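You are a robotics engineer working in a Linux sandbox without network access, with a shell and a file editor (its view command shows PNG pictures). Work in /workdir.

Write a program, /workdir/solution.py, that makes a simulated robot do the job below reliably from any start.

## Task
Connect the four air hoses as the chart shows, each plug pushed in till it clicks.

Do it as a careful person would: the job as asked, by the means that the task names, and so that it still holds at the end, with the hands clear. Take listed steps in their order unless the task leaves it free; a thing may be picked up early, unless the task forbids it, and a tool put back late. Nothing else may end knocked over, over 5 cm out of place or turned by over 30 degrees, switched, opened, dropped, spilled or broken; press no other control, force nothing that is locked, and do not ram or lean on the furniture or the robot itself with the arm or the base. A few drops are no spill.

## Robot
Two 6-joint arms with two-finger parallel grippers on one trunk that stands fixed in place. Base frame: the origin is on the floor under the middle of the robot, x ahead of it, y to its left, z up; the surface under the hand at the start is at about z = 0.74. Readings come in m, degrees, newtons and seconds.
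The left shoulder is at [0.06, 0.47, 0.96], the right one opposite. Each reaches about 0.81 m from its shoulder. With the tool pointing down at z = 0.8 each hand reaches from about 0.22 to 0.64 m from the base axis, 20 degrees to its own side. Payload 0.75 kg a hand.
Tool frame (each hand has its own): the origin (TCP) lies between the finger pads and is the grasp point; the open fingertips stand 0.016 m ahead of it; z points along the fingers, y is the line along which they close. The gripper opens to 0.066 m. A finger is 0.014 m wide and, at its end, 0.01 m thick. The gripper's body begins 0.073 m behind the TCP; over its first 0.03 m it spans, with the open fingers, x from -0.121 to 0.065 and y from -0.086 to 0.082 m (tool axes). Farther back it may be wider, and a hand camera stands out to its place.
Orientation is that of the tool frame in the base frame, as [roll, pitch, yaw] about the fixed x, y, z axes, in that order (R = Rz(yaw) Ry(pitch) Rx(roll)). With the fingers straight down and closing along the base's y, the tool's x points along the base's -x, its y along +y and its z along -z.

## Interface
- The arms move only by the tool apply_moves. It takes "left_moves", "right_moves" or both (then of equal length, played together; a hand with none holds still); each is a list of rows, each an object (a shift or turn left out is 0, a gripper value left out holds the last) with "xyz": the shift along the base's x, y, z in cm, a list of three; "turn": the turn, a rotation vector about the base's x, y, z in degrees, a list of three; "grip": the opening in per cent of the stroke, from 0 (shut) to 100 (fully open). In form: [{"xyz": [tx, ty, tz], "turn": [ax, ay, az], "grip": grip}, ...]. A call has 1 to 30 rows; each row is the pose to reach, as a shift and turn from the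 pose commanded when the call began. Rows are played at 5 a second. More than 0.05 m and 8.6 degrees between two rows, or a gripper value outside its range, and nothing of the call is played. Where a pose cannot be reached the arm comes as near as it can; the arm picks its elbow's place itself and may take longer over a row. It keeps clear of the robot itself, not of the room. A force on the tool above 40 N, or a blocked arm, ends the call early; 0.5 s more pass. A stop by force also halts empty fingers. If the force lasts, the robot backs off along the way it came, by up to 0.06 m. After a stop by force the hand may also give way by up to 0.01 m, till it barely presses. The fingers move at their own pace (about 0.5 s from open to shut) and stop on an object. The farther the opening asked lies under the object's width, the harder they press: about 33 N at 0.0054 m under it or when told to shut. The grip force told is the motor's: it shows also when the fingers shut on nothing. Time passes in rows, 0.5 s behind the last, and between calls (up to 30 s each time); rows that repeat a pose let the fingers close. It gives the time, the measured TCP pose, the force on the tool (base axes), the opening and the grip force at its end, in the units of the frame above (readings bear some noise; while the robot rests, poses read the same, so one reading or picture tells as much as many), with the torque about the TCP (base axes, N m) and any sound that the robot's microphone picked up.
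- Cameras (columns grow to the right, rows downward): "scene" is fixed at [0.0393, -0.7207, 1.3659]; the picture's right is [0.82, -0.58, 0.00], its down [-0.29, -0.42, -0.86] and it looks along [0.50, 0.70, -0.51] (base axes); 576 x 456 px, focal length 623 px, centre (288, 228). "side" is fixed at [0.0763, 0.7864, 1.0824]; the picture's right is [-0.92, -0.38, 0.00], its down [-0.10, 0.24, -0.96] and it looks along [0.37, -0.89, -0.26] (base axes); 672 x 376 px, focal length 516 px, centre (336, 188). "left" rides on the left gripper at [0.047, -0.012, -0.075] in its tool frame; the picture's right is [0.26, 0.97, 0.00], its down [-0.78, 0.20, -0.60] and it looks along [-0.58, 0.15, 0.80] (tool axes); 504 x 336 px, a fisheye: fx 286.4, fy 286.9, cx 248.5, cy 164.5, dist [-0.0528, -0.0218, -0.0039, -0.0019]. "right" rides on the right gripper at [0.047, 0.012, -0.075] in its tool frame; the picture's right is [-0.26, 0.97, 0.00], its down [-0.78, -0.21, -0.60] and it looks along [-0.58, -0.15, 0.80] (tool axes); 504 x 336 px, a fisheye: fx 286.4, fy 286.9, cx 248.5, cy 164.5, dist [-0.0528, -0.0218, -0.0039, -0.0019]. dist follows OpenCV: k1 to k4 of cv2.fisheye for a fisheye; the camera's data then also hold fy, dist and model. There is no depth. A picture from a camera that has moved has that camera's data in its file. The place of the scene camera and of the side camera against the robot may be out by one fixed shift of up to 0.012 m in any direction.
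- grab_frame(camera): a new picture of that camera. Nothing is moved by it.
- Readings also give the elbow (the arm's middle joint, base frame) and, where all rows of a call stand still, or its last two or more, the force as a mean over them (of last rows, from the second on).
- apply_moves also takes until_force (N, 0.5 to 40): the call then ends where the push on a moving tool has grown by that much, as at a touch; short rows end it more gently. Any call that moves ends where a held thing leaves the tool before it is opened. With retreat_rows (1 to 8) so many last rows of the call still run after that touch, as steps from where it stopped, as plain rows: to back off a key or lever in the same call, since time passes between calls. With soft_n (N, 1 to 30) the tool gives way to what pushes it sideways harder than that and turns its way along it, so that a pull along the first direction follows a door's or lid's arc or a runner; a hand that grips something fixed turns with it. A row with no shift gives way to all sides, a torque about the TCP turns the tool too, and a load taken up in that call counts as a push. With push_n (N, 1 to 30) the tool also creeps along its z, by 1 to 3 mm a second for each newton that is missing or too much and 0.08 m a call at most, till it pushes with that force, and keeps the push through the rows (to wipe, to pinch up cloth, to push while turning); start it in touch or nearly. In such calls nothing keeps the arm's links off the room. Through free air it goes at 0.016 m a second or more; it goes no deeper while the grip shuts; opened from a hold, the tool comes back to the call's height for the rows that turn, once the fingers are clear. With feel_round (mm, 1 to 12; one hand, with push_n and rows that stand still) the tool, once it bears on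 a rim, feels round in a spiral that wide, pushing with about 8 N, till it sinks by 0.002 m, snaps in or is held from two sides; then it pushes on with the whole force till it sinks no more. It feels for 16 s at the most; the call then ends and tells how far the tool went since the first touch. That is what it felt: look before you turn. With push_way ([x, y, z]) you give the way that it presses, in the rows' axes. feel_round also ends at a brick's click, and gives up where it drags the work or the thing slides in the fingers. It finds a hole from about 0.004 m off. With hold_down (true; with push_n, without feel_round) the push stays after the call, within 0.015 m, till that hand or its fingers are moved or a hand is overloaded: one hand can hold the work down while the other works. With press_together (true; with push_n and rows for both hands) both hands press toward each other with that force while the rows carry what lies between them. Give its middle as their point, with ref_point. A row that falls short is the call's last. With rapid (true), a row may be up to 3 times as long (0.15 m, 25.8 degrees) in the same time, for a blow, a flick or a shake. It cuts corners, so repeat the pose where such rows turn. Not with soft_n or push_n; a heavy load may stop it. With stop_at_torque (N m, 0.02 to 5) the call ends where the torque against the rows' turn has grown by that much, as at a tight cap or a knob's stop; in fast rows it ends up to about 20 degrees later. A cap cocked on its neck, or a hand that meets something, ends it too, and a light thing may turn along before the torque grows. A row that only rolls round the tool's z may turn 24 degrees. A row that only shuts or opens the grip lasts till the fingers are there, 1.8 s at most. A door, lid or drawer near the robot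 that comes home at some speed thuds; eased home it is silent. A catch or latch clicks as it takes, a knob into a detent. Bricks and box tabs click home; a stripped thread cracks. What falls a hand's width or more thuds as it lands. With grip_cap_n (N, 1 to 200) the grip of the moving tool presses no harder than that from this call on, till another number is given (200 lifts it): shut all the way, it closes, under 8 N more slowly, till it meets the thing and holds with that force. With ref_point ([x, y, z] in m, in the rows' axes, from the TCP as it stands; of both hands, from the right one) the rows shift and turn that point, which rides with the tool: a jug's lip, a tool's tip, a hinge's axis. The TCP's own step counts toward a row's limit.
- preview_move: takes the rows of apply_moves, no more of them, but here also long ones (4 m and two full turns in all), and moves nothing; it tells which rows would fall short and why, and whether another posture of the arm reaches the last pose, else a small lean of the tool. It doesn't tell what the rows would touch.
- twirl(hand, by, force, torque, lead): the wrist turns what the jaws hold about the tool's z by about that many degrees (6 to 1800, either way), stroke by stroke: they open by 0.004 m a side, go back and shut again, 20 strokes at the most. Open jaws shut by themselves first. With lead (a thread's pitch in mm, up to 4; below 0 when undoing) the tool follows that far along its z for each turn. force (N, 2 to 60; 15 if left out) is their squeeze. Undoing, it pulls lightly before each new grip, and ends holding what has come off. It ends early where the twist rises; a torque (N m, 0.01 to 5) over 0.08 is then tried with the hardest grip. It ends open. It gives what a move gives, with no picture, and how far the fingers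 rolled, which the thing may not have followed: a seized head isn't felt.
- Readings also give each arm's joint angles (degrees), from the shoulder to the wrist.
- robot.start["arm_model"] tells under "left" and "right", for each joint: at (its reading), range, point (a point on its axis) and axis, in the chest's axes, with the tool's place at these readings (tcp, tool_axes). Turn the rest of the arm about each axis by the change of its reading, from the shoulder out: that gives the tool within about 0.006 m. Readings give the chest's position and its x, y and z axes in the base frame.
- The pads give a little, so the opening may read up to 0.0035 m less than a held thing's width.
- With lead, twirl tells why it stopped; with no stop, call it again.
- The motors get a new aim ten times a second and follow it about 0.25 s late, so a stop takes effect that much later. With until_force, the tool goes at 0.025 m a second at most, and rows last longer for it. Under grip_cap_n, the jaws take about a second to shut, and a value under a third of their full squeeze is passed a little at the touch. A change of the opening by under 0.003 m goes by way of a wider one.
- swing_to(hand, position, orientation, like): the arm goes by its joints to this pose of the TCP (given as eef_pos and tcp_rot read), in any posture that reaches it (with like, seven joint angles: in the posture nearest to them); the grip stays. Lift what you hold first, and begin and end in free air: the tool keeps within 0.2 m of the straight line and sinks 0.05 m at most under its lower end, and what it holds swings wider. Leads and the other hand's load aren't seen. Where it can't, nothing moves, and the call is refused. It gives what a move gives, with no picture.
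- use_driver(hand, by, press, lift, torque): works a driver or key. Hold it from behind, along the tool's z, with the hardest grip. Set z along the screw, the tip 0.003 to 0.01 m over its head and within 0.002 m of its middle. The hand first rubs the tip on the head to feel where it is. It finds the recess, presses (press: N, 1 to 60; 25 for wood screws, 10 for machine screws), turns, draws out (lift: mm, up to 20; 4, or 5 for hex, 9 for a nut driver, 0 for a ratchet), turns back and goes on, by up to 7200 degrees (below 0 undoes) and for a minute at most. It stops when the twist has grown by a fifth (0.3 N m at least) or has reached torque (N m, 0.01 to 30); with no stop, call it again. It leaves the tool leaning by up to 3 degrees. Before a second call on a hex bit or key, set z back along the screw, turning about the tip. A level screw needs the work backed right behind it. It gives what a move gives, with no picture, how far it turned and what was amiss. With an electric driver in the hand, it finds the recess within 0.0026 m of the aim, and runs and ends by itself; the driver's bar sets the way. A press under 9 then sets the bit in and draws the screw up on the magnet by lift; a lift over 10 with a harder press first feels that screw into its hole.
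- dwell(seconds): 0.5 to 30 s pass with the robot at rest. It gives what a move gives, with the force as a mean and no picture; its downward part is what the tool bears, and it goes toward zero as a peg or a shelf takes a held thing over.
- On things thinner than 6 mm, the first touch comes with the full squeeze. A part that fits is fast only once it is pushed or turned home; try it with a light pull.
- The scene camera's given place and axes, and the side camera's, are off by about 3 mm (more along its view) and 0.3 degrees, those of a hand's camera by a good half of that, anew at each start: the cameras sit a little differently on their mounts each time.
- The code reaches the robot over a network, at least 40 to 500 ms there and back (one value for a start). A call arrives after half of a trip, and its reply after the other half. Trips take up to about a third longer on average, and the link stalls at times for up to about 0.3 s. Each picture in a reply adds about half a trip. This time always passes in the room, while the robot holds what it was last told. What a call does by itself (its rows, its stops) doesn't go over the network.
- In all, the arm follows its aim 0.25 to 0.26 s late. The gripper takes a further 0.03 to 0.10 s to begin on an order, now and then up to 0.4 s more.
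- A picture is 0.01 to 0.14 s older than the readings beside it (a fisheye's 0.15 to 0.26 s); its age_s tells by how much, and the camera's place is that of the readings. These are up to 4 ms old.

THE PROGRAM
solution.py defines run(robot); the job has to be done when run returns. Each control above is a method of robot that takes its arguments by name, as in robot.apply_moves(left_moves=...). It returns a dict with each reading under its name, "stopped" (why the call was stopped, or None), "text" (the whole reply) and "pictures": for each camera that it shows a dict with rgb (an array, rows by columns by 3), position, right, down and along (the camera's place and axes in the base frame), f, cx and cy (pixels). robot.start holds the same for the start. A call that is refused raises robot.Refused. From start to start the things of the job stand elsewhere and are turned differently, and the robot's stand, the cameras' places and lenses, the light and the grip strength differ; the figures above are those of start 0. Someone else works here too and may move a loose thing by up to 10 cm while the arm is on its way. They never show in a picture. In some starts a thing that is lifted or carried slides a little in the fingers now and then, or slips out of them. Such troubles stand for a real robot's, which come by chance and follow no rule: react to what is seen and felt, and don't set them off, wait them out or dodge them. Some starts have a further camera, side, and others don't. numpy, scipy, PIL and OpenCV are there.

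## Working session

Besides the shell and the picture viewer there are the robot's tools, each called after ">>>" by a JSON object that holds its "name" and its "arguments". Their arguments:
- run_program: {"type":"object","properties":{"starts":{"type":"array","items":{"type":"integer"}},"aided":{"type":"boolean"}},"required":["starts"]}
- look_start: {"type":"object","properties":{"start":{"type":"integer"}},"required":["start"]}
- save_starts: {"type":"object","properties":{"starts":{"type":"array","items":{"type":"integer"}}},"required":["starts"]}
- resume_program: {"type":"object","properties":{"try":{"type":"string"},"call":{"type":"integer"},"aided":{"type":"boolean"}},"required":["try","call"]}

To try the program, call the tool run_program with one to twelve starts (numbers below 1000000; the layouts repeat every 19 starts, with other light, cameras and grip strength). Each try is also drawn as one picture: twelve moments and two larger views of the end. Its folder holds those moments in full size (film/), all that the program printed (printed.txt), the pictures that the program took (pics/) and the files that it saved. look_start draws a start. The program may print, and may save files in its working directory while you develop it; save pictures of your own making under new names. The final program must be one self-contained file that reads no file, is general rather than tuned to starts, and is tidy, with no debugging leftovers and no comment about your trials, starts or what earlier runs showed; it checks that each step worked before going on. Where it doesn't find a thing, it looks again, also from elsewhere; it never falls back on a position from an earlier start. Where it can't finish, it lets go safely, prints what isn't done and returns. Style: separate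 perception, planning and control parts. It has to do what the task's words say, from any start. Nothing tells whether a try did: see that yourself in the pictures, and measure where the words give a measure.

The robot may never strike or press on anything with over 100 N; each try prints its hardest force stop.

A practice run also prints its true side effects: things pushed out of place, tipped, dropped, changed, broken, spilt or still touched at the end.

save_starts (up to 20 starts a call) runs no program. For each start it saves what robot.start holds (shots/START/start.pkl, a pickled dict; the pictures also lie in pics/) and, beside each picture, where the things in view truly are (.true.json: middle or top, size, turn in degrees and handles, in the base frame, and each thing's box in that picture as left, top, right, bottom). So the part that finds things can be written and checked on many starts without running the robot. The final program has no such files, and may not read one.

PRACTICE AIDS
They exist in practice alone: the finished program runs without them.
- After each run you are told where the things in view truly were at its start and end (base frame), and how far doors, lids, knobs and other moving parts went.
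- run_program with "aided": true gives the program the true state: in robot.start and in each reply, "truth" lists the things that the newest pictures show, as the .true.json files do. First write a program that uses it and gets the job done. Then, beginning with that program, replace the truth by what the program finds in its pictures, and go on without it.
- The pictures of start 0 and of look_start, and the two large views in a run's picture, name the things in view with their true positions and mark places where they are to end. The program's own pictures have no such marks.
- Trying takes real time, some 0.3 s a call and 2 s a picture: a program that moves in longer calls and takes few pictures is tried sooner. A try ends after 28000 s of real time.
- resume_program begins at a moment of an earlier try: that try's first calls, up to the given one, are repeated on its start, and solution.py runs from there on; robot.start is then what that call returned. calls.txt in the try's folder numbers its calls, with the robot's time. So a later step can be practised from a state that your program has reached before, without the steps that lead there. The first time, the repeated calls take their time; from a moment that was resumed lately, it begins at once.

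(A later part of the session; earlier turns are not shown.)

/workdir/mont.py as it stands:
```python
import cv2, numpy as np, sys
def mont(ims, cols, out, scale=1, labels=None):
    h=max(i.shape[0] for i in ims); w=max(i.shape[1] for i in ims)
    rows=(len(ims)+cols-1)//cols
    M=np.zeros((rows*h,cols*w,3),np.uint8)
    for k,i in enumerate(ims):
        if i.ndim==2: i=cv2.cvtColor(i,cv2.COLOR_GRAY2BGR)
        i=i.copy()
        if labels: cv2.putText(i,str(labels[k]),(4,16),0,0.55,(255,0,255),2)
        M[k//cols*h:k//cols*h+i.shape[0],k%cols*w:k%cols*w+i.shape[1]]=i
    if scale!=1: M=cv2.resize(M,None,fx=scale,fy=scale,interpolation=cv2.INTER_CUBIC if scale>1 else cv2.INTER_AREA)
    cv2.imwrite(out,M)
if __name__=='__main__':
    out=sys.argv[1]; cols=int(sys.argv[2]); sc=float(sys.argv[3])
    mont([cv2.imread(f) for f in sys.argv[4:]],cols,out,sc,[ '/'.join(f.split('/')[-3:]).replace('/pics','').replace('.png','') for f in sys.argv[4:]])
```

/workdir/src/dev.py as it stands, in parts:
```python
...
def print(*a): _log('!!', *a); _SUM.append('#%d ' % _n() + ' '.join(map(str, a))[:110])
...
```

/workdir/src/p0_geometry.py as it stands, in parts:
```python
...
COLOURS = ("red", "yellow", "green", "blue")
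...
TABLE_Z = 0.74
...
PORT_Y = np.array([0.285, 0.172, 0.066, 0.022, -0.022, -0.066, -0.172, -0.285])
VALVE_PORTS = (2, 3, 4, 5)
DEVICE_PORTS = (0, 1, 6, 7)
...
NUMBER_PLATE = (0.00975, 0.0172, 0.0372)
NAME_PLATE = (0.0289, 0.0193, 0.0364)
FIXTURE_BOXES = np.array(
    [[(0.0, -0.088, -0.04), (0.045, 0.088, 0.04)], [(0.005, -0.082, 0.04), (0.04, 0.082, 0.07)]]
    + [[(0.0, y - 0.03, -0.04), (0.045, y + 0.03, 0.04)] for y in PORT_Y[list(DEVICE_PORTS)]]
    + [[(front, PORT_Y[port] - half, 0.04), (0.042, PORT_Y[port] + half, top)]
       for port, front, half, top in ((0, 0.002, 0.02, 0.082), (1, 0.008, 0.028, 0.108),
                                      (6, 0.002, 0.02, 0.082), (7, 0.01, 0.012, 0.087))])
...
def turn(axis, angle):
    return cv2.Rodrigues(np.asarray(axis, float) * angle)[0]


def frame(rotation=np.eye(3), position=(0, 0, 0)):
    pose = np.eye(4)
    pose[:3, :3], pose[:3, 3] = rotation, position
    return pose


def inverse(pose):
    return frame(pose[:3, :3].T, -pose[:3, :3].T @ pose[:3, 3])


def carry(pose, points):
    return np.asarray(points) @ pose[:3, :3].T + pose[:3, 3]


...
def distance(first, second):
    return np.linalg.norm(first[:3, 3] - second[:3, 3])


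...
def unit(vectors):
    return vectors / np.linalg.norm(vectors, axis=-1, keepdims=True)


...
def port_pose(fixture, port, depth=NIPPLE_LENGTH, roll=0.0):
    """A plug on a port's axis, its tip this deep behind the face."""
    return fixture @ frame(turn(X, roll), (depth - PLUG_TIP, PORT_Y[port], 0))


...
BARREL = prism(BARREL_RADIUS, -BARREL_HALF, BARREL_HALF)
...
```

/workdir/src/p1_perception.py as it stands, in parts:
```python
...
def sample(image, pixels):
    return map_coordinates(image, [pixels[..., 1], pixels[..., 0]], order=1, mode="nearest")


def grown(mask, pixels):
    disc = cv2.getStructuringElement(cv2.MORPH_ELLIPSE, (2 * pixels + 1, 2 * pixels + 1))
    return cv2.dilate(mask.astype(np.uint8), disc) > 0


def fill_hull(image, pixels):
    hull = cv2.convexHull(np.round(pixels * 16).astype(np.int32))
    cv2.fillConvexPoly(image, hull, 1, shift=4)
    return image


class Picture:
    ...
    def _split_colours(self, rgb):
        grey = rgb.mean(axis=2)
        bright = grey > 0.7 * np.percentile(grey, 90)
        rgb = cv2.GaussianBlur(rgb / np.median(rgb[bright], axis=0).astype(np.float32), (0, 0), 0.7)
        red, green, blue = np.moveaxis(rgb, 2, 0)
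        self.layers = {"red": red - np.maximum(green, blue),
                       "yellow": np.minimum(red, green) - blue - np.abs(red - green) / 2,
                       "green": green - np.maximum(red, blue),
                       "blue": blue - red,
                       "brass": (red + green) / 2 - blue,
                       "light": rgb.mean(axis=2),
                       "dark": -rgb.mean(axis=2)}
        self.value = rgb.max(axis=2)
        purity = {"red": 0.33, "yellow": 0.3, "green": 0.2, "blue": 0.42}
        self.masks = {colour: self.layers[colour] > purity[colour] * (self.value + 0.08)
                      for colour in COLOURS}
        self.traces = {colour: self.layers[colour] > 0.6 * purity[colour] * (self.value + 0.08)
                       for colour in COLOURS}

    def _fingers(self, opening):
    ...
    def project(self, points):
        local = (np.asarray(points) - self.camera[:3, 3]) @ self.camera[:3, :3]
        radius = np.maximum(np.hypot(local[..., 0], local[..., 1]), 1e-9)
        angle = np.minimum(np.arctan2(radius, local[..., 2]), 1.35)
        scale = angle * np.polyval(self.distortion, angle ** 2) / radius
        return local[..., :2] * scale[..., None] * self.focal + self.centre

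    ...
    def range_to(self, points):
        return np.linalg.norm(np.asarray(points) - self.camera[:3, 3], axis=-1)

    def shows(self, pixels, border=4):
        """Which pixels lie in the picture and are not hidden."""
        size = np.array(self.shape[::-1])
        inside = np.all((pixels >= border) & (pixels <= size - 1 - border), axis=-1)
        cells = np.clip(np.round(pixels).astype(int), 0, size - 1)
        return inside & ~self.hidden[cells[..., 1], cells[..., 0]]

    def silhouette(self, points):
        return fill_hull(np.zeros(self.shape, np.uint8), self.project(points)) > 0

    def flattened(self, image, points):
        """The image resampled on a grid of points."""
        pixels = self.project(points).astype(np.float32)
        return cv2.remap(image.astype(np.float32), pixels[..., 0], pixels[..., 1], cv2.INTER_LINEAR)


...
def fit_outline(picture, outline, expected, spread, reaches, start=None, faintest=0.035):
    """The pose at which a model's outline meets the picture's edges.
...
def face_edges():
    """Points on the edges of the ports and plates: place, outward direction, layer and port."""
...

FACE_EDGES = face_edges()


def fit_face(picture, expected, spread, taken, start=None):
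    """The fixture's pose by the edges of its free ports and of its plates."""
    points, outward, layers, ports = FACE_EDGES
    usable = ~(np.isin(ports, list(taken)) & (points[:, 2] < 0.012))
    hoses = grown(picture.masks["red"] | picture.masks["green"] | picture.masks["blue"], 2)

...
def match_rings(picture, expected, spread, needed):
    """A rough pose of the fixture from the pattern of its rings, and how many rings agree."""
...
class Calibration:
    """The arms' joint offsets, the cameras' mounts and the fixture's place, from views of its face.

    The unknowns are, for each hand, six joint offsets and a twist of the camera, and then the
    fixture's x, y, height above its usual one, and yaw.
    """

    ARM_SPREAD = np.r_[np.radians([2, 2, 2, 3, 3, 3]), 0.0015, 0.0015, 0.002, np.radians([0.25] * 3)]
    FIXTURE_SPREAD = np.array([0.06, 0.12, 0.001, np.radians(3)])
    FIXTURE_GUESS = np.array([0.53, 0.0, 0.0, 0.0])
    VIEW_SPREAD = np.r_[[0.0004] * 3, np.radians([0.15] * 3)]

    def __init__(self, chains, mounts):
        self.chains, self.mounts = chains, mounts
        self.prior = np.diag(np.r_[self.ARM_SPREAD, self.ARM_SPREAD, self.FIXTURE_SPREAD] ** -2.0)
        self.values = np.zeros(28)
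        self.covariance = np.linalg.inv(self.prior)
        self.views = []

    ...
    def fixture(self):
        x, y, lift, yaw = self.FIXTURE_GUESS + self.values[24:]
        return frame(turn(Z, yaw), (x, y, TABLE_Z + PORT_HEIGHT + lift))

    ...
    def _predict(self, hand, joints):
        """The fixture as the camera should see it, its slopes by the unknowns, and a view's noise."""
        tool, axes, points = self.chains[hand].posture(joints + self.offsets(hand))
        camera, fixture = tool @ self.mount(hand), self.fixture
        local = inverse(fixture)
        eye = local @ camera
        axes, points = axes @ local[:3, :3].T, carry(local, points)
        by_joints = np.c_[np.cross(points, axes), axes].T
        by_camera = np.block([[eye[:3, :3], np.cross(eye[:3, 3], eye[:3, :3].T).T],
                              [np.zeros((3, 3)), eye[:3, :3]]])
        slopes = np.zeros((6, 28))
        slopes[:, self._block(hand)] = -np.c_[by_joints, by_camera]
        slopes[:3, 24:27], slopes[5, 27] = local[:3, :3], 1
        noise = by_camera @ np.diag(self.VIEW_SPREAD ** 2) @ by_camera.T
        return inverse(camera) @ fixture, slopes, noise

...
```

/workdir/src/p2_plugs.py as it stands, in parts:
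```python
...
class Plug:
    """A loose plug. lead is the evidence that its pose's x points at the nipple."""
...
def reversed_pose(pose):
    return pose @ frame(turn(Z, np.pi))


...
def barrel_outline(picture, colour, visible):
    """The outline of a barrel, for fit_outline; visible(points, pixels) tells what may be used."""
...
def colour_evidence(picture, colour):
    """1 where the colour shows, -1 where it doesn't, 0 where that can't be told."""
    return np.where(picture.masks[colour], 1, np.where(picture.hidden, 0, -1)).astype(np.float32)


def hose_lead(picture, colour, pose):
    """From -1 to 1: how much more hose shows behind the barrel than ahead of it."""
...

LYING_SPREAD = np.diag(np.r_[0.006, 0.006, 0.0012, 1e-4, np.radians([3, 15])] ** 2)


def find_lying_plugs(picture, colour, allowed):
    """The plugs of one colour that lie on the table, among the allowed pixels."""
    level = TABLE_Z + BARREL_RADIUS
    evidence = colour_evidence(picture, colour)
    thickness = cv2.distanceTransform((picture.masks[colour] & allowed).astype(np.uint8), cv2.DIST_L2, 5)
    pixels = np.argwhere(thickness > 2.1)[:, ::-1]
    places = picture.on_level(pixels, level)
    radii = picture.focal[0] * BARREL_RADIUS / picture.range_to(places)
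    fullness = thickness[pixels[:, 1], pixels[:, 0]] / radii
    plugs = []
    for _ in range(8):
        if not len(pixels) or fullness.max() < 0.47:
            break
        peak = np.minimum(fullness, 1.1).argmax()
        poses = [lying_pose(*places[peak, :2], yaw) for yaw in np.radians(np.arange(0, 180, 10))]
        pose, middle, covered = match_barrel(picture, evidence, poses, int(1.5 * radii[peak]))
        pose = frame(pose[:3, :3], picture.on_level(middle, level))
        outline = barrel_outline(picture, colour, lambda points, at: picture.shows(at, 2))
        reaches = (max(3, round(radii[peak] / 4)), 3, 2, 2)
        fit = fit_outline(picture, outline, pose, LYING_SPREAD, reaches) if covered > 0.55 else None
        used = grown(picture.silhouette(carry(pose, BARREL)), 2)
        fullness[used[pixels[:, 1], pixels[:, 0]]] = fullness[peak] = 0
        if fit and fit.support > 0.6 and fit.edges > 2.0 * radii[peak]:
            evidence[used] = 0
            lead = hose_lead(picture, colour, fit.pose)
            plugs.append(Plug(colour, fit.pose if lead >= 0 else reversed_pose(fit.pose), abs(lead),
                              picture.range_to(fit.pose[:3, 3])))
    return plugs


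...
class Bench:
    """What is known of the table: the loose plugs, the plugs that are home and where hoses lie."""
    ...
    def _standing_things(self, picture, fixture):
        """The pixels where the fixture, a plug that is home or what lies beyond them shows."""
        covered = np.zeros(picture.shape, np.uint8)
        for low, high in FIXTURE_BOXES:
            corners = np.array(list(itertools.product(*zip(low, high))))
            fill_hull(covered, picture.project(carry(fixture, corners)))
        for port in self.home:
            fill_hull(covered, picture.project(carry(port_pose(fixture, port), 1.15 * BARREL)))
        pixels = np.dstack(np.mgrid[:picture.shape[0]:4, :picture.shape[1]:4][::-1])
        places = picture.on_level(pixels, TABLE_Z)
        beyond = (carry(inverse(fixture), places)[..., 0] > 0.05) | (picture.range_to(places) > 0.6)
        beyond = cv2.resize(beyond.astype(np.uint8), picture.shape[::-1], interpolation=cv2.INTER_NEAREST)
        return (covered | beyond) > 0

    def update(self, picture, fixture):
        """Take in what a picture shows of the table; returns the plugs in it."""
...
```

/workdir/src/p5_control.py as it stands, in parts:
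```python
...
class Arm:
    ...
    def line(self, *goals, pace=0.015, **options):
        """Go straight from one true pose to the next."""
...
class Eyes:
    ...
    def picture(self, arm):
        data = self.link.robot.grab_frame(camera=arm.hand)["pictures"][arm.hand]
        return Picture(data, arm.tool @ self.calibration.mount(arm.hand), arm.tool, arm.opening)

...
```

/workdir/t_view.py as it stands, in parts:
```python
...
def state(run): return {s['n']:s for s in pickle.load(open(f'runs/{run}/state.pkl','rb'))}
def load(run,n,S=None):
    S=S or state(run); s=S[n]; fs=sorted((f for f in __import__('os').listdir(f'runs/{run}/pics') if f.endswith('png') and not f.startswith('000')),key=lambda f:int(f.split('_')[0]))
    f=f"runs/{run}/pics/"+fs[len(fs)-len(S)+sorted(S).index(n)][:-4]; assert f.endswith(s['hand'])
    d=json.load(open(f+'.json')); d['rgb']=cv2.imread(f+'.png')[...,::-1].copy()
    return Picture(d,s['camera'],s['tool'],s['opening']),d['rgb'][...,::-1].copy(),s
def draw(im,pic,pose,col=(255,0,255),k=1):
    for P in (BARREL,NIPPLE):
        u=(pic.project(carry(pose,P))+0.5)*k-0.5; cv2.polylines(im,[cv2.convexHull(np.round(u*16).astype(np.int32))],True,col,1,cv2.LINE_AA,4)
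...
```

View /workdir/v/a.png

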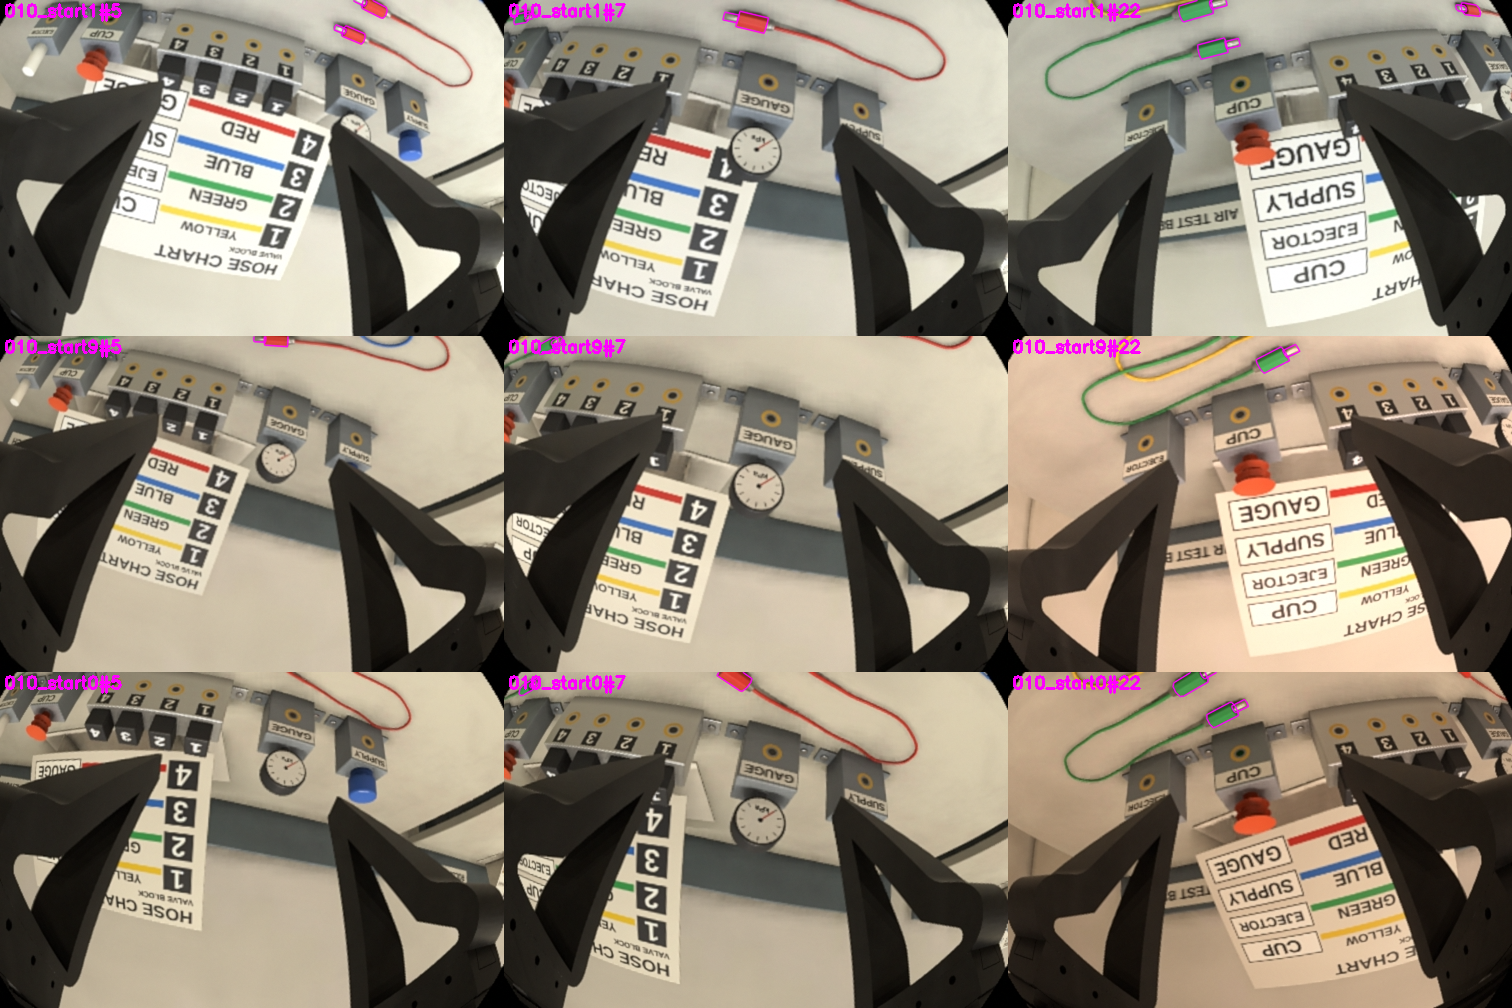

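```bash
cd /workdir; cp -r src src_010; cat > src/p3_chart.py <<'E'
# --- the chart ------------------------------------------------------------------------

# Chart frame: origin on the table under its middle, x away from the reader. The board leans back.
CHART_LEAN = np.radians(30)
CHART_ROWS = 0.2735 - 0.0573 * np.arange(4)
CHART_BAR = (0.134, -0.042)
CHART_NUMBER = (0.186, 0.143)
CHART_WORD = (-0.052, -0.19)


def on_chart(ys, heights):
    """A grid of points on the board, row by row; heights are measured along its slope."""
    y, up = np.meshgrid(ys, heights)
    return np.dstack([up * np.sin(CHART_LEAN) - 0.125, y, up * np.cos(CHART_LEAN)])


def chart_field(row, span):
    return on_chart(np.linspace(*span, int((span[0] - span[1]) / 0.0008)),
                    CHART_ROWS[row] + np.linspace(0.026, -0.009, 44))


def plate_field(port):
    half, low, high = NAME_PLATE if port in DEVICE_PORTS else NUMBER_PLATE
    y, z = np.meshgrid(np.arange(half - 0.0012, 0.0012 - half, -0.0003),
                       np.arange(high - 0.0015, low + 0.0015, -0.0003))
    return np.dstack([0 * y, PORT_Y[port] + y, z])


def find_chart(picture, covered, near=None):
    """The chart's x, y and yaw by its coloured bars, or None."""
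    coloured = np.any([picture.traces[colour] for colour in COLOURS], axis=0)
    evidence = np.where(covered, 0, np.where(coloured, 1, -1)).astype(np.float32)
    evidence = cv2.GaussianBlur(evidence, (0, 0), 1.2)
    along = np.linspace(CHART_BAR[0] - 0.004, CHART_BAR[1] + 0.004, 12)
    bars = on_chart(along, CHART_ROWS).reshape(-1, 3)
    around = np.vstack([on_chart(along[::2], np.r_[CHART_ROWS - 0.011, CHART_ROWS + 0.011]).reshape(-1, 3),
                        on_chart(np.add(CHART_BAR, (0.005, -0.005)), CHART_ROWS).reshape(-1, 3)])
    searches = [((0.15, 0.27, 0.35), (51, 55, 15))] * (near is None)
    searches += [((0.02, 0.02, 0.08), (11, 11, 9)), ((0.004, 0.004, 0.02), (7, 7, 5))]
    best = np.array((0.74, 0, 0) if near is None else near)
    for reach, counts in searches:
        xs, ys, yaws = map(np.linspace, best - reach, best + reach, counts)
        places = np.array(list(itertools.product(xs, ys, [TABLE_Z])))

        def found(points, yaw):
            pixels = picture.project(places[:, None] + points @ turn(Z, yaw).T)
            return sample(evidence, pixels) * picture.shows(pixels)

        scores = np.array([found(bars, yaw).sum(axis=1) - np.maximum(found(around, yaw), 0).sum(axis=1)
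                           for yaw in yaws])
        yaw, place = np.unravel_index(scores.argmax(), scores.shape)
        best = np.r_[places[place, :2], yaws[yaw]]
    return best if scores.max() > (16 if near is None else 8) else None


@dataclass
class Label:
    """Writing brought to a standard place and size, and how many pixels its field had."""
    ink: np.ndarray
    detail: float


def read_label(picture, field, covered, layer):
    """The writing on a field, in which it is the stronger in this layer; None if it isn't all in view."""
    pixels = picture.project(field)
    if not picture.shows(pixels).all() or picture.flattened(covered, field).any():
        return None
    grey = picture.flattened(picture.layers[layer], field)
    paper, strongest = np.percentile(grey, (35, 98))
    ink = np.clip((grey - paper) / (strongest - paper + 1e-6), 0, 1)
    _, parts = cv2.connectedComponents((ink > 0.5).astype(np.uint8))
    ink = ink * grown(~np.isin(parts, np.r_[0, parts[0], parts[-1], parts[:, 0], parts[:, -1]]), 2)
    if ink.mean() < 0.04 or strongest - paper < 0.08:
        return None
    moments = cv2.moments(ink)
    middle = np.array([moments["m10"], moments["m01"]]) / moments["m00"]
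    size = 2.1 * np.sqrt(np.array([moments["mu20"], moments["mu02"]]) / moments["m00"])
    standard = np.dstack(np.meshgrid(np.linspace(-1, 1, 72), np.linspace(-1, 1, 24)))
    ink = cv2.GaussianBlur(sample(ink, middle + size * standard), (0, 0), 1.2)
    area = cv2.contourArea(pixels[[0, 0, -1, -1], [0, -1, -1, 0]].astype(np.float32))
    return Label(unit((ink - ink.mean()).ravel()), area)


def sure_match(likeness, least, margin):
    """The column for each row in the best pairing, or None if that isn't clearly the right one."""
    rows = np.arange(len(likeness))
    pairings = sorted(itertools.permutations(rows), key=lambda columns: -likeness[rows, columns].sum())
    best, second = (likeness[rows, columns] for columns in pairings[:2])
    return pairings[0] if best.min() > least and best.sum() - second.sum() > margin else None


class Chart:
    """Gathers the chart's rows and the fixture's plates from many pictures, and matches them."""

    COLUMNS = ((CHART_NUMBER, VALVE_PORTS, "light"), (CHART_WORD, DEVICE_PORTS, "dark"))

    def __init__(self):
        self.place = None
        self.colours = np.zeros((len(CHART_ROWS), len(COLOURS)))
        self.labels = {}

    def fields(self, fixture):
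        """What is to be read: by name, its grid of points and the layer in which its writing is strong."""
        fields = {}
        for span, ports, layer in self.COLUMNS:
            fields.update({("plate", port): (carry(fixture, plate_field(port)), layer) for port in ports})
            if self.place is not None:
                fields.update({(span, row): (carry(self._pose(), chart_field(row, span)), layer)
                               for row in range(len(CHART_ROWS))})
        return fields

    def _pose(self):
        return frame(turn(Z, self.place[2]), (*self.place[:2], TABLE_Z))

    def take_in(self, picture, fixture):
        covered = picture.hidden | fixture_silhouette(picture, fixture)
        place = find_chart(picture, covered, self.place)
        if place is not None:
            self.place = place
            pixels = picture.project(carry(self._pose(), on_chart(np.linspace(*CHART_BAR, 30), CHART_ROWS)))
            for column, colour in enumerate(COLOURS):
                shown = sample((picture.traces[colour] & ~covered) * 1.0, pixels) * picture.shows(pixels)
                self.colours[:, column] += shown.sum(axis=1)
        for name, (field, layer) in self.fields(fixture).items():
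            if name[0] == "plate" or place is not None:
                label = read_label(picture, field, picture.hidden if name[0] == "plate" else covered, layer)
                if label:
                    self.labels.setdefault(name, []).append(label)

    def _likeness(self, first, second):
        """The best likeness among the most detailed views of two fields; 0 if one is unread."""
        views = [sorted(self.labels.get(name, []), key=lambda label: -label.detail)[:3]
                 for name in (first, second)]
        return max((a.ink @ b.ink for a, b in itertools.product(*views)), default=0)

    def _likenesses(self, span, ports):
        return np.array([[self._likeness((span, row), ("plate", port)) for port in ports]
                         for row in range(len(CHART_ROWS))])

    def doubtful(self):
        """The names of the fields that are unread or like no other."""
        names = []
        for span, ports, _ in self.COLUMNS:
            weak = self._likenesses(span, ports) < 0.75
            names += [(span, row) for row in np.flatnonzero(weak.all(axis=1))]
            names += [("plate", ports[column]) for column in np.flatnonzero(weak.all(axis=0))]
        return [name for name in names if name not in self.labels] or names

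    def wiring(self):
        """For each colour its valve port and its device's port; None while the reading isn't sure."""
        shares = self.colours / (self.colours.sum(axis=1, keepdims=True) + 3)
        matches = [sure_match(shares, 0.5, 0.5)]
        matches += [sure_match(self._likenesses(span, ports), 0.6, 0.2) for span, ports, _ in self.COLUMNS]
        if None in matches:
            return None
        return {COLOURS[colour]: (VALVE_PORTS[valve], DEVICE_PORTS[device])
                for colour, valve, device in zip(*matches)}


E
python3 - <<'E'
import re
def sub(path, old, new, count=1):
    s=open(path).read(); assert old in s, old; open(path,'w').write(s.replace(old,new,count))
p='/workdir/src/p1_perception.py'
sub(p,'''def grown(mask, pixels):
    disc = cv2.getStructuringElement(cv2.MORPH_ELLIPSE, (2 * pixels + 1, 2 * pixels + 1))
    return cv2.dilate(mask.astype(np.uint8), disc) > 0
''','''def grown(mask, pixels):
    disc = cv2.getStructuringElement(cv2.MORPH_ELLIPSE, (2 * pixels + 1, 2 * pixels + 1))
    return cv2.dilate(mask.astype(np.uint8), disc) > 0


def bridged(mask, pixels):
    """The mask with its gaps of up to twice this width filled."""
    return ~grown(~grown(mask, pixels), pixels)
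''')
sub(p,'''        purity = {"red": 0.33, "yellow": 0.3, "green": 0.2, "blue": 0.42}
        self.masks = {colour: self.layers[colour] > purity[colour] * (self.value + 0.08)
                      for colour in COLOURS}
        self.traces = {colour: self.layers[colour] > 0.6 * purity[colour] * (self.value + 0.08)
                       for colour in COLOURS}
''','''        self.masks, self.traces = {}, {}
        for colour, purity in (("red", 0.33), ("yellow", 0.3), ("green", 0.2), ("blue", 0.42)):
            strength = self.layers[colour] / (purity * (self.value + 0.08))
            glints = bridged(strength > 1, 8) & (strength > 0.35) & (self.value > 0.6)
            self.masks[colour], self.traces[colour] = (strength > 1) | glints, strength > 0.6

    def other_colours(self, colour):
        """The pixels of other hoses and plugs, which may lie in front of one of this colour."""
        others = np.any([self.masks[other] for other in COLOURS if other != colour], axis=0)
        return grown(others, 2) & ~self.masks[colour]
''')
sub(p,'''FACE_EDGES = face_edges()

''','''FACE_EDGES = face_edges()


def fixture_silhouette(picture, fixture):
    return np.any([picture.silhouette(carry(fixture, list(itertools.product(*zip(low, high)))))
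                   for low, high in FIXTURE_BOXES], axis=0)

''')
sub(p,"fixture's x, y, height above its usual one, and yaw.","fixture's x, y and yaw.")
sub(p,'''np.array([0.06, 0.12, 0.001, np.radians(3)])''','''np.array([0.06, 0.12, np.radians(3)])''')
sub(p,'''np.array([0.53, 0.0, 0.0, 0.0])''','''np.array([0.53, 0.0, 0.0])''')
sub(p,"np.zeros(28)","np.zeros(27)"); sub(p,"np.zeros((6, 28))","np.zeros((6, 27))")
sub(p,'''        x, y, lift, yaw = self''','''        x, y, yaw = self''')
sub(p,"PORT_HEIGHT + lift))","PORT_HEIGHT))")
sub(p,"slopes[:3, 24:27], slopes[5, 27] = local[:3, :3], 1","slopes[:3, 24:26], slopes[5, 26] = local[:3, :2], 1")
p='/workdir/src/p2_plugs.py'
sub(p,'''        covered = np.zeros(picture.shape, np.uint8)
        for low, high in FIXTURE_BOXES:
            corners = np.array(list(itertools.product(*zip(low, high))))
            fill_hull(covered, picture.project(carry(fixture, corners)))
        for port in self.home:
            fill_hull(covered, picture.project(carry(port_pose(fixture, port), 1.15 * BARREL)))
''','''        covered = fixture_silhouette(picture, fixture)
        for port in self.home:
            covered |= picture.silhouette(carry(port_pose(fixture, port), 1.15 * BARREL))
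''')
sub(p,"return (covered | beyond) > 0","return covered | (beyond > 0)")
sub(p,'''    return np.where(picture.masks[colour], 1, np.where(picture.hidden, 0, -1)).astype(np.float32)
''','''    unsure = picture.hidden | picture.other_colours(colour)
    return np.where(picture.masks[colour], 1, np.where(unsure, 0, -1)).astype(np.float32)
''')
sub(p,'''LYING_SPREAD = np.diag(np.r_[0.006, 0.006, 0.0012, 1e-4, np.radians([3, 15])] ** 2)
''','''FLAT_SPREAD = np.diag(np.r_[0.006, 0.006, 0.0012, 1e-4, np.radians([3, 15])] ** 2)
PROPPED_SPREAD = np.diag(np.r_[0.008, 0.008, 0.008, np.radians([8, 12, 15])] ** 2)


def fit_lying_plug(picture, colour, rough, radius):
    """A plug's pose near a rough one, flat on the table or else propped up on something; or None."""
    crossed = picture.other_colours(colour) * 1.0
    outline = barrel_outline(picture, colour,
                             lambda points, at: picture.shows(at, 2) & (sample(crossed, at) < 0.5))
    reaches = (max(3, round(radius / 4)), 3, 2, 2)
    fit = fit_outline(picture, outline, rough, FLAT_SPREAD, reaches)
    if radius > 10 and not (fit and fit.support > 0.7):
        propped = fit_outline(picture, outline, rough, PROPPED_SPREAD, reaches[:1] + reaches)
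        if (propped and -0.002 < propped.pose[2, 3] - rough[2, 3] < 0.02
                and propped.support > 0.1 + (fit.support if fit else 0)):
            fit = propped
    return fit.pose if fit and fit.support > 0.6 and fit.edges > 2 * radius else None
''')
sub(p,'''    thickness = cv2.distanceTransform((picture.masks[colour] & allowed).astype(np.uint8), cv2.DIST_L2, 5)
''','''    solid = picture.masks[colour] | (bridged(picture.masks[colour], 9) & picture.other_colours(colour))
    thickness = cv2.distanceTransform((solid & allowed).astype(np.uint8), cv2.DIST_L2, 5)
''')
sub(p,'''        outline = barrel_outline(picture, colour, lambda points, at: picture.shows(at, 2))
        reaches = (max(3, round(radii[peak] / 4)), 3, 2, 2)
        fit = fit_outline(picture, outline, pose, LYING_SPREAD, reaches) if covered > 0.55 else None
        used = grown(picture.silhouette(carry(pose, BARREL)), 2)
        fullness[used[pixels[:, 1], pixels[:, 0]]] = fullness[peak] = 0
        if fit and fit.support > 0.6 and fit.edges > 2.0 * radii[peak]:
            evidence[used] = 0
            lead = hose_lead(picture, colour, fit.pose)
            plugs.append(Plug(colour, fit.pose if lead >= 0 else reversed_pose(fit.pose), abs(lead),
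                              picture.range_to(fit.pose[:3, 3])))
''','''        used = grown(picture.silhouette(carry(pose, BARREL)), 2)
        fullness[used[pixels[:, 1], pixels[:, 0]]] = fullness[peak] = 0
        pose = fit_lying_plug(picture, colour, pose, radii[peak]) if covered > 0.5 else None
        if pose is not None:
            evidence[used] = 0
            lead = hose_lead(picture, colour, pose)
            plugs.append(Plug(colour, pose if lead >= 0 else reversed_pose(pose), abs(lead),
                              picture.range_to(pose[:3, 3])))
''')
E
head -12 t_rec.py; python3 t_view.py 010_start1:540,542,568,553 010_start9:144,731,758,784,790
```

```text
import pickle,sys,os
exec(''.join(open('src/'+f).read() for f in sorted(os.listdir('src')) if f[0]=='p'))
np.set_printoptions(precision=2,suppress=True,linewidth=200)
class R: pass
def read_pose(s,h): return frame(Rotation.from_euler('xyz',s[h+'_tcp_rot'],degrees=True).as_matrix(),s[h+'_eef_pos'])
def chains(s):
    chest=frame(nearest_rotation(np.array(s['chest axes']).T),s['chest position']); return {h:Chain(s['arm_model'][h],chest) for h in HANDS}
def moves(run):
    L=pickle.load(open(f'runs/{run}/log.pkl','rb')); ch=chains(L[0][2]); C={h:read_pose(L[0][2],h) for h in HANDS}; out=[]; last=L[0][2]
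    for n,(k,a,r) in enumerate(L):
        if k=='swing_to': C[a['hand']]=frame(Rotation.from_euler('xyz',a['orientation'],degrees=True).as_matrix(),a['position'])
        if k=='apply_moves':
```

View /workdir/v/a.png

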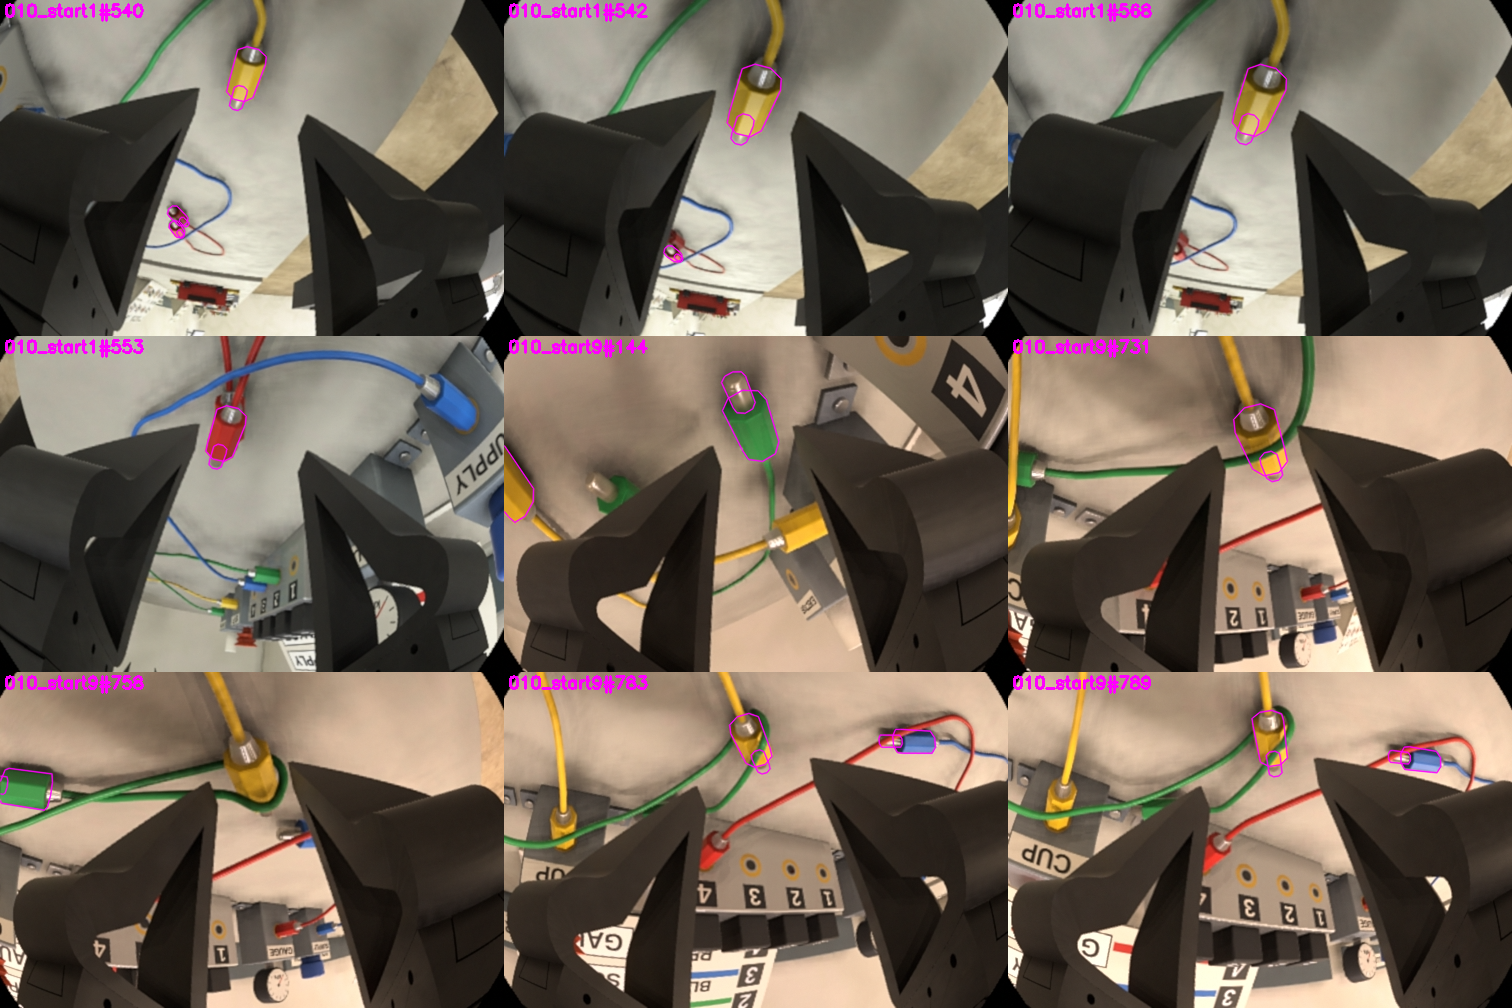

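```bash
cd /workdir; python3 - <<'E'
def sub(path, old, new, count=1):
    s=open(path).read(); assert old in s, old; open(path,'w').write(s.replace(old,new,count))
p='/workdir/src/p2_plugs.py'
sub(p,'''    crossed = picture.other_colours(colour) * 1.0
    outline = barrel_outline(picture, colour,
                             lambda points, at: picture.shows(at, 2) & (sample(crossed, at) < 0.5))
''','''    outline = barrel_outline(picture, colour, lambda points, at: picture.shows(at, 2))
''')
E
cat > t_reg.py <<'E'
from t_view import *
import time
old={}; exec(''.join(open('src_010/'+f).read() for f in sorted(os.listdir('src_010')) if f[0]=='p'),old)
ims=[];lab=[];tot=[0,0];T=[0,0]
for run in sys.argv[1:]:
    S=state(run)
    for n,s in list(S.items())[1::2]:
        if s['hold'] is not None: continue
        t=time.time(); pic,im,s=load(run,n,S); b=Bench(); b.home=s['home']; new=b.update(pic,s['fixture']); T[1]+=time.time()-t
        t=time.time(); P=Picture; Picture=old['Picture']; load.__globals__['Picture']=Picture; pic0,_,_=load(run,n,S); load.__globals__['Picture']=Picture=P
        b=old['Bench'](); b.home=s['home']; o=b.update(pic0,s['fixture']); T[0]+=time.time()-t
        tot[0]+=len(o); tot[1]+=len(new)
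        lost=[p for p in o if all(distance(p.pose,q.pose)>0.004 for q in new)]; got=[p for p in new if all(distance(p.pose,q.pose)>0.004 for q in o)]
        if lost or got:
            for p in lost: draw(im,pic,p.pose,(255,255,0))
            for p in got: draw(im,pic,p.pose)
            c=pic.project((lost+got)[0].pose[:3,3]); k=cv2.getRectSubPix(im,(100,100),tuple(map(float,c))); ims.append(cv2.resize(k,(200,200),interpolation=cv2.INTER_CUBIC)); lab.append(f'{run[-2:]}#{n} '+' '.join('%.0f'%(1000*p.pose[2,3]) for p in got))
print(tot,T,len(ims)); mont(ims[:48],8,'v/a.png',1,lab)
E
python3 t_reg.py 010_start0 010_start1 010_start9
cat > t_chart.py <<'E'
from t_view import *
import time
ims=[]
for run in sys.argv[1:]:
    S=state(run); ns=sorted(S); c=Chart(); t=time.time()
    for k,n in enumerate(ns[:-1][:16]):
        s=S[n]
        if s['hold'] is not None: break
        pic,im,s=load(run,n,S); fx=S[ns[k+1]]['fixture']
        f=fit_face(pic,fx,np.diag(np.r_[[0.02]*3,[0.05]*3]**2),[],match_rings(pic,fx,np.diag(np.r_[[0.02]*3,[0.05]*3]**2),3))
        if f is None or f.support<0.6: continue
        pic.camera=fx@inverse(f.pose)@pic.camera
        c.take_in(pic,fx); print(n,s['hand'],c.place,len(c.labels),c.wiring(),c.doubtful() if len(c.doubtful())<5 else '')
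    print(time.time()-t); print(c.colours)
    for span,ports,_ in c.COLUMNS:
        print(c._likenesses(span,ports))
        for name in [(span,r) for r in range(4)]+[('plate',p) for p in ports]:
            L=sorted(c.labels.get(name,[]),key=lambda l:-l.detail)[:3]; im=np.zeros((72,72),np.uint8)
            for k,l in enumerate(L): im[24*k:24*k+24]=np.clip(l.ink.reshape(24,72)*3000+100,0,255)
            ims.append(cv2.cvtColor(cv2.resize(im,(96,96)),cv2.COLOR_GRAY2BGR))
mont(ims,16,'v/b.png')
E
python3 t_chart.py 010_start0 010_start1 010_start9
```

```text
[512, 530] [96.27545952796936, 109.03675174713135] 27
5 left None 7 None 
7 left None 7 None 
9 left None 7 None 
11 left None 7 None 
13 left None 7 None 
15 left None 7 None 
17 left None 7 None 
20 right [ 0.73 -0.08  0.29] 11 None 
22 right [ 0.73 -0.08  0.29] 11 None 
24 right [ 0.73 -0.08  0.29] 11 None 
26 right [ 0.73 -0.08  0.29] 11 None 
28 right [ 0.73 -0.08  0.29] 11 None 
30 right [ 0.73 -0.08  0.29] 11 None 
32 right [ 0.73 -0.08  0.29] 11 None 
34 right [ 0.75 -0.09  0.29] 11 None 
36 right [ 0.75 -0.09  0.29] 11 None 
16.552208185195923
[[ 0.   27.68  0.    0.  ]
 [ 0.    0.   28.    0.  ]
 [ 0.    0.    0.   40.89]
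 [55.25  0.    0.    0.  ]]
[[0 0 0 0]
 [0 0 0 0]
 [0 0 0 0]
 [0 0 0 0]]
[[0.   0.   0.   0.  ]
 [0.54 0.68 0.64 0.93]
 [0.87 0.35 0.52 0.46]
 [0.47 0.9  0.53 0.67]]
5 left [ 0.67  0.08 -0.16] 7 None 
7 left [ 0.67  0.08 -0.16] 7 None 
9 left [ 0.67  0.08 -0.16] 7 None 
11 left [ 0.67  0.08 -0.16] 7 None 
13 left [ 0.67  0.08 -0.16] 8 None 
15 left [ 0.67  0.08 -0.16] 8 None 
17 left [ 0.67  0.08 -0.16] 8 None 
20 right [ 0.67  0.07 -0.17] 8 None 
22 right [ 0.67  0.07 -0.17] 8 None 
24 right [ 0.67  0.07 -0.17] 8 None 
26 right [ 0.67  0.07 -0.17] 8 None 
28 right [ 0.67  0.07 -0.17] 8 None 
30 right [ 0.67  0.07 -0.17] 8 None 
32 right [ 0.67  0.07 -0.17] 8 None 
34 right [ 0.67  0.07 -0.17] 8 None 
36 right [ 0.67  0.07 -0.17] 8 None 
8.344485521316528
[[ 0.   21.16  0.    0.  ]
 [ 0.    0.   28.    0.  ]
 [ 0.    0.    0.   29.17]
 [56.52  0.    0.    0.  ]]
[[0 0 0 0]
 [0 0 0 0]
 [0 0 0 0]
 [0 0 0 0]]
[[0 0 0 0]
 [0 0 0 0]
 [0 0 0 0]
 [0 0 0 0]]
5 left [ 0.78 -0.07 -0.18] 7 None 
7 left [ 0.78 -0.07 -0.18] 7 None 
9 left [ 0.78 -0.07 -0.18] 8 None 
11 left [ 0.78 -0.07 -0.18] 8 None 
13 left [ 0.78 -0.07 -0.18] 9 None 
15 left [ 0.78 -0.07 -0.18] 9 None 
17 left [ 0.78 -0.07 -0.18] 9 None 
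20 right [ 0.79 -0.06 -0.12] 12 None [((0.186, 0.143), np.int64(0)), ((0.186, 0.143), np.int64(1)), ((0.186, 0.143), np.int64(3)), ((-0.052, -0.19), np.int64(3))]
22 right [ 0.79 -0.06 -0.12] 12 None [((0.186, 0.143), np.int64(0)), ((0.186, 0.143), np.int64(1)), ((0.186, 0.143), np.int64(3)), ((-0.052, -0.19), np.int64(3))]
24 right [ 0.79 -0.06 -0.12] 12 None [((0.186, 0.143), np.int64(0)), ((0.186, 0.143), np.int64(1)), ((0.186, 0.143), np.int64(3)), ((-0.052, -0.19), np.int64(3))]
26 right [ 0.79 -0.06 -0.12] 12 None [((0.186, 0.143), np.int64(0)), ((0.186, 0.143), np.int64(1)), ((0.186, 0.143), np.int64(3)), ((-0.052, -0.19), np.int64(3))]
28 right [ 0.79 -0.06 -0.12] 12 None [((0.186, 0.143), np.int64(0)), ((0.186, 0.143), np.int64(1)), ((0.186, 0.143), np.int64(3)), ((-0.052, -0.19), np.int64(3))]
30 right [ 0.79 -0.06 -0.12] 12 None [((0.186, 0.143), np.int64(0)), ((0.186, 0.143), np.int64(1)), ((0.186, 0.143), np.int64(3)), ((-0.052, -0.19), np.int64(3))]
32 right [ 0.79 -0.06 -0.12] 12 None [((0.186, 0.143), np.int64(0)), ((0.186, 0.143), np.int64(1)), ((0.186, 0.143), np.int64(3)), ((-0.052, -0.19), np.int64(3))]
33 left [ 0.79 -0.06 -0.12] 12 None [((0.186, 0.143), np.int64(0)), ((0.186, 0.143), np.int64(1)), ((0.186, 0.143), np.int64(3)), ((-0.052, -0.19), np.int64(3))]
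35 right [ 0.79 -0.06 -0.12] 12 None [((0.186, 0.143), np.int64(0)), ((0.186, 0.143), np.int64(1)), ((0.186, 0.143), np.int64(3)), ((-0.052, -0.19), np.int64(3))]
9.114699602127075
[[ 0.   42.01  0.    0.  ]
 [ 0.    0.   49.15  0.  ]
 [ 0.    0.    0.   48.  ]
 [43.9   0.    0.    0.  ]]
[[0.   0.   0.   0.  ]
 [0.   0.   0.   0.  ]
 [0.84 0.76 0.98 0.69]
 [0.   0.   0.   0.  ]]
[[0.55 0.48 0.96 0.61]
 [0.53 0.72 0.65 0.93]
 [0.8  0.34 0.52 0.51]
 [0.   0.   0.   0.  ]]
```

View /workdir/v/a.png

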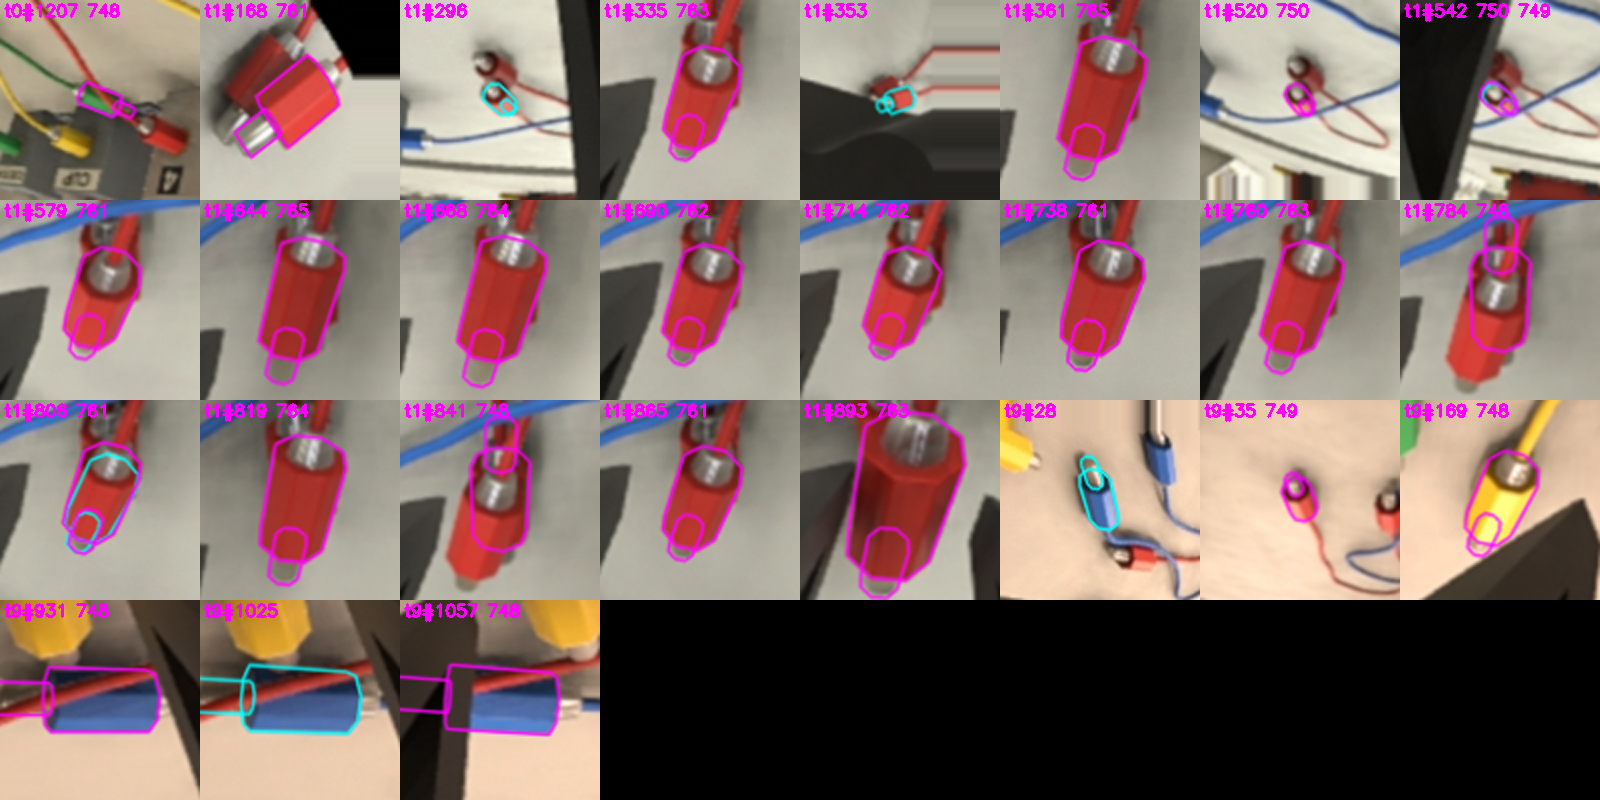

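View /workdir/v/b.png

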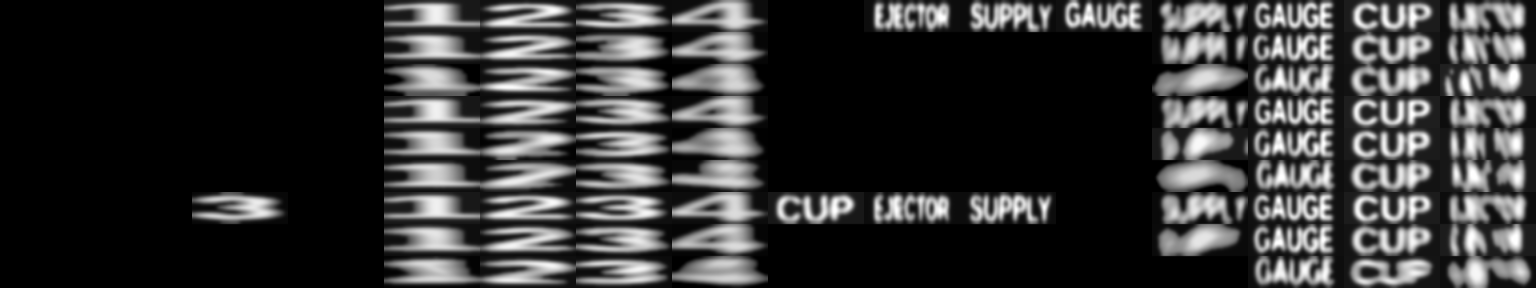

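```bash
cd /workdir; cat > t_chart2.py <<'E'
from t_view import *
ims=[]
for a in sys.argv[1:]:
  run,nn=a.split(':'); S=state(run); ns=sorted(S)
  for n in map(int,nn.split(',')):
    pic,im,s=load(run,n,S); fx=S[ns[ns.index(n)+1]]['fixture']; sp=np.diag(np.r_[[0.02]*3,[0.05]*3]**2)
    f=fit_face(pic,fx,sp,[],match_rings(pic,fx,sp,3)); pic.camera=fx@inverse(f.pose)@pic.camera
    cov=pic.hidden|fixture_silhouette(pic,fx); pl=find_chart(pic,cov); print(run,n,pl)
    im[cov]=im[cov]//2+np.uint8([100,0,0])
    if pl is None: ims.append(cv2.resize(im,(500,360))); continue
    G=carry(frame(turn(Z,pl[2]),(*pl[:2],TABLE_Z)),on_chart(np.arange(0.25,-0.25,-0.001),np.arange(0.38,0.02,-0.001)))
    k=np.ascontiguousarray(pic.flattened(im,G).astype(np.uint8)); P=lambda y,s:(round((0.25-y)*1000),round((0.38-s)*1000))
    for s in CHART_ROWS:
        for sp in (CHART_NUMBER,CHART_WORD): cv2.rectangle(k,P(sp[0],s+0.026),P(sp[1],s-0.009),(255,0,255),1)
        cv2.line(k,P(CHART_BAR[0],s),P(CHART_BAR[1],s),(0,0,0),1)
    ims.append(k)
mont(ims,3,'v/a.png')
E
python3 t_chart2.py 010_start1:5,7,20 010_start9:5,7,20 010_start0:5,20,22
```

```text
010_start1 5 [ 0.67  0.08 -0.16]
010_start1 7 None
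010_start1 20 None
010_start9 5 [ 0.78 -0.07 -0.18]
010_start9 7 None
010_start9 20 [ 0.79 -0.06 -0.13]
010_start0 5 None
010_start0 20 [ 0.73 -0.08  0.29]
010_start0 22 None
```

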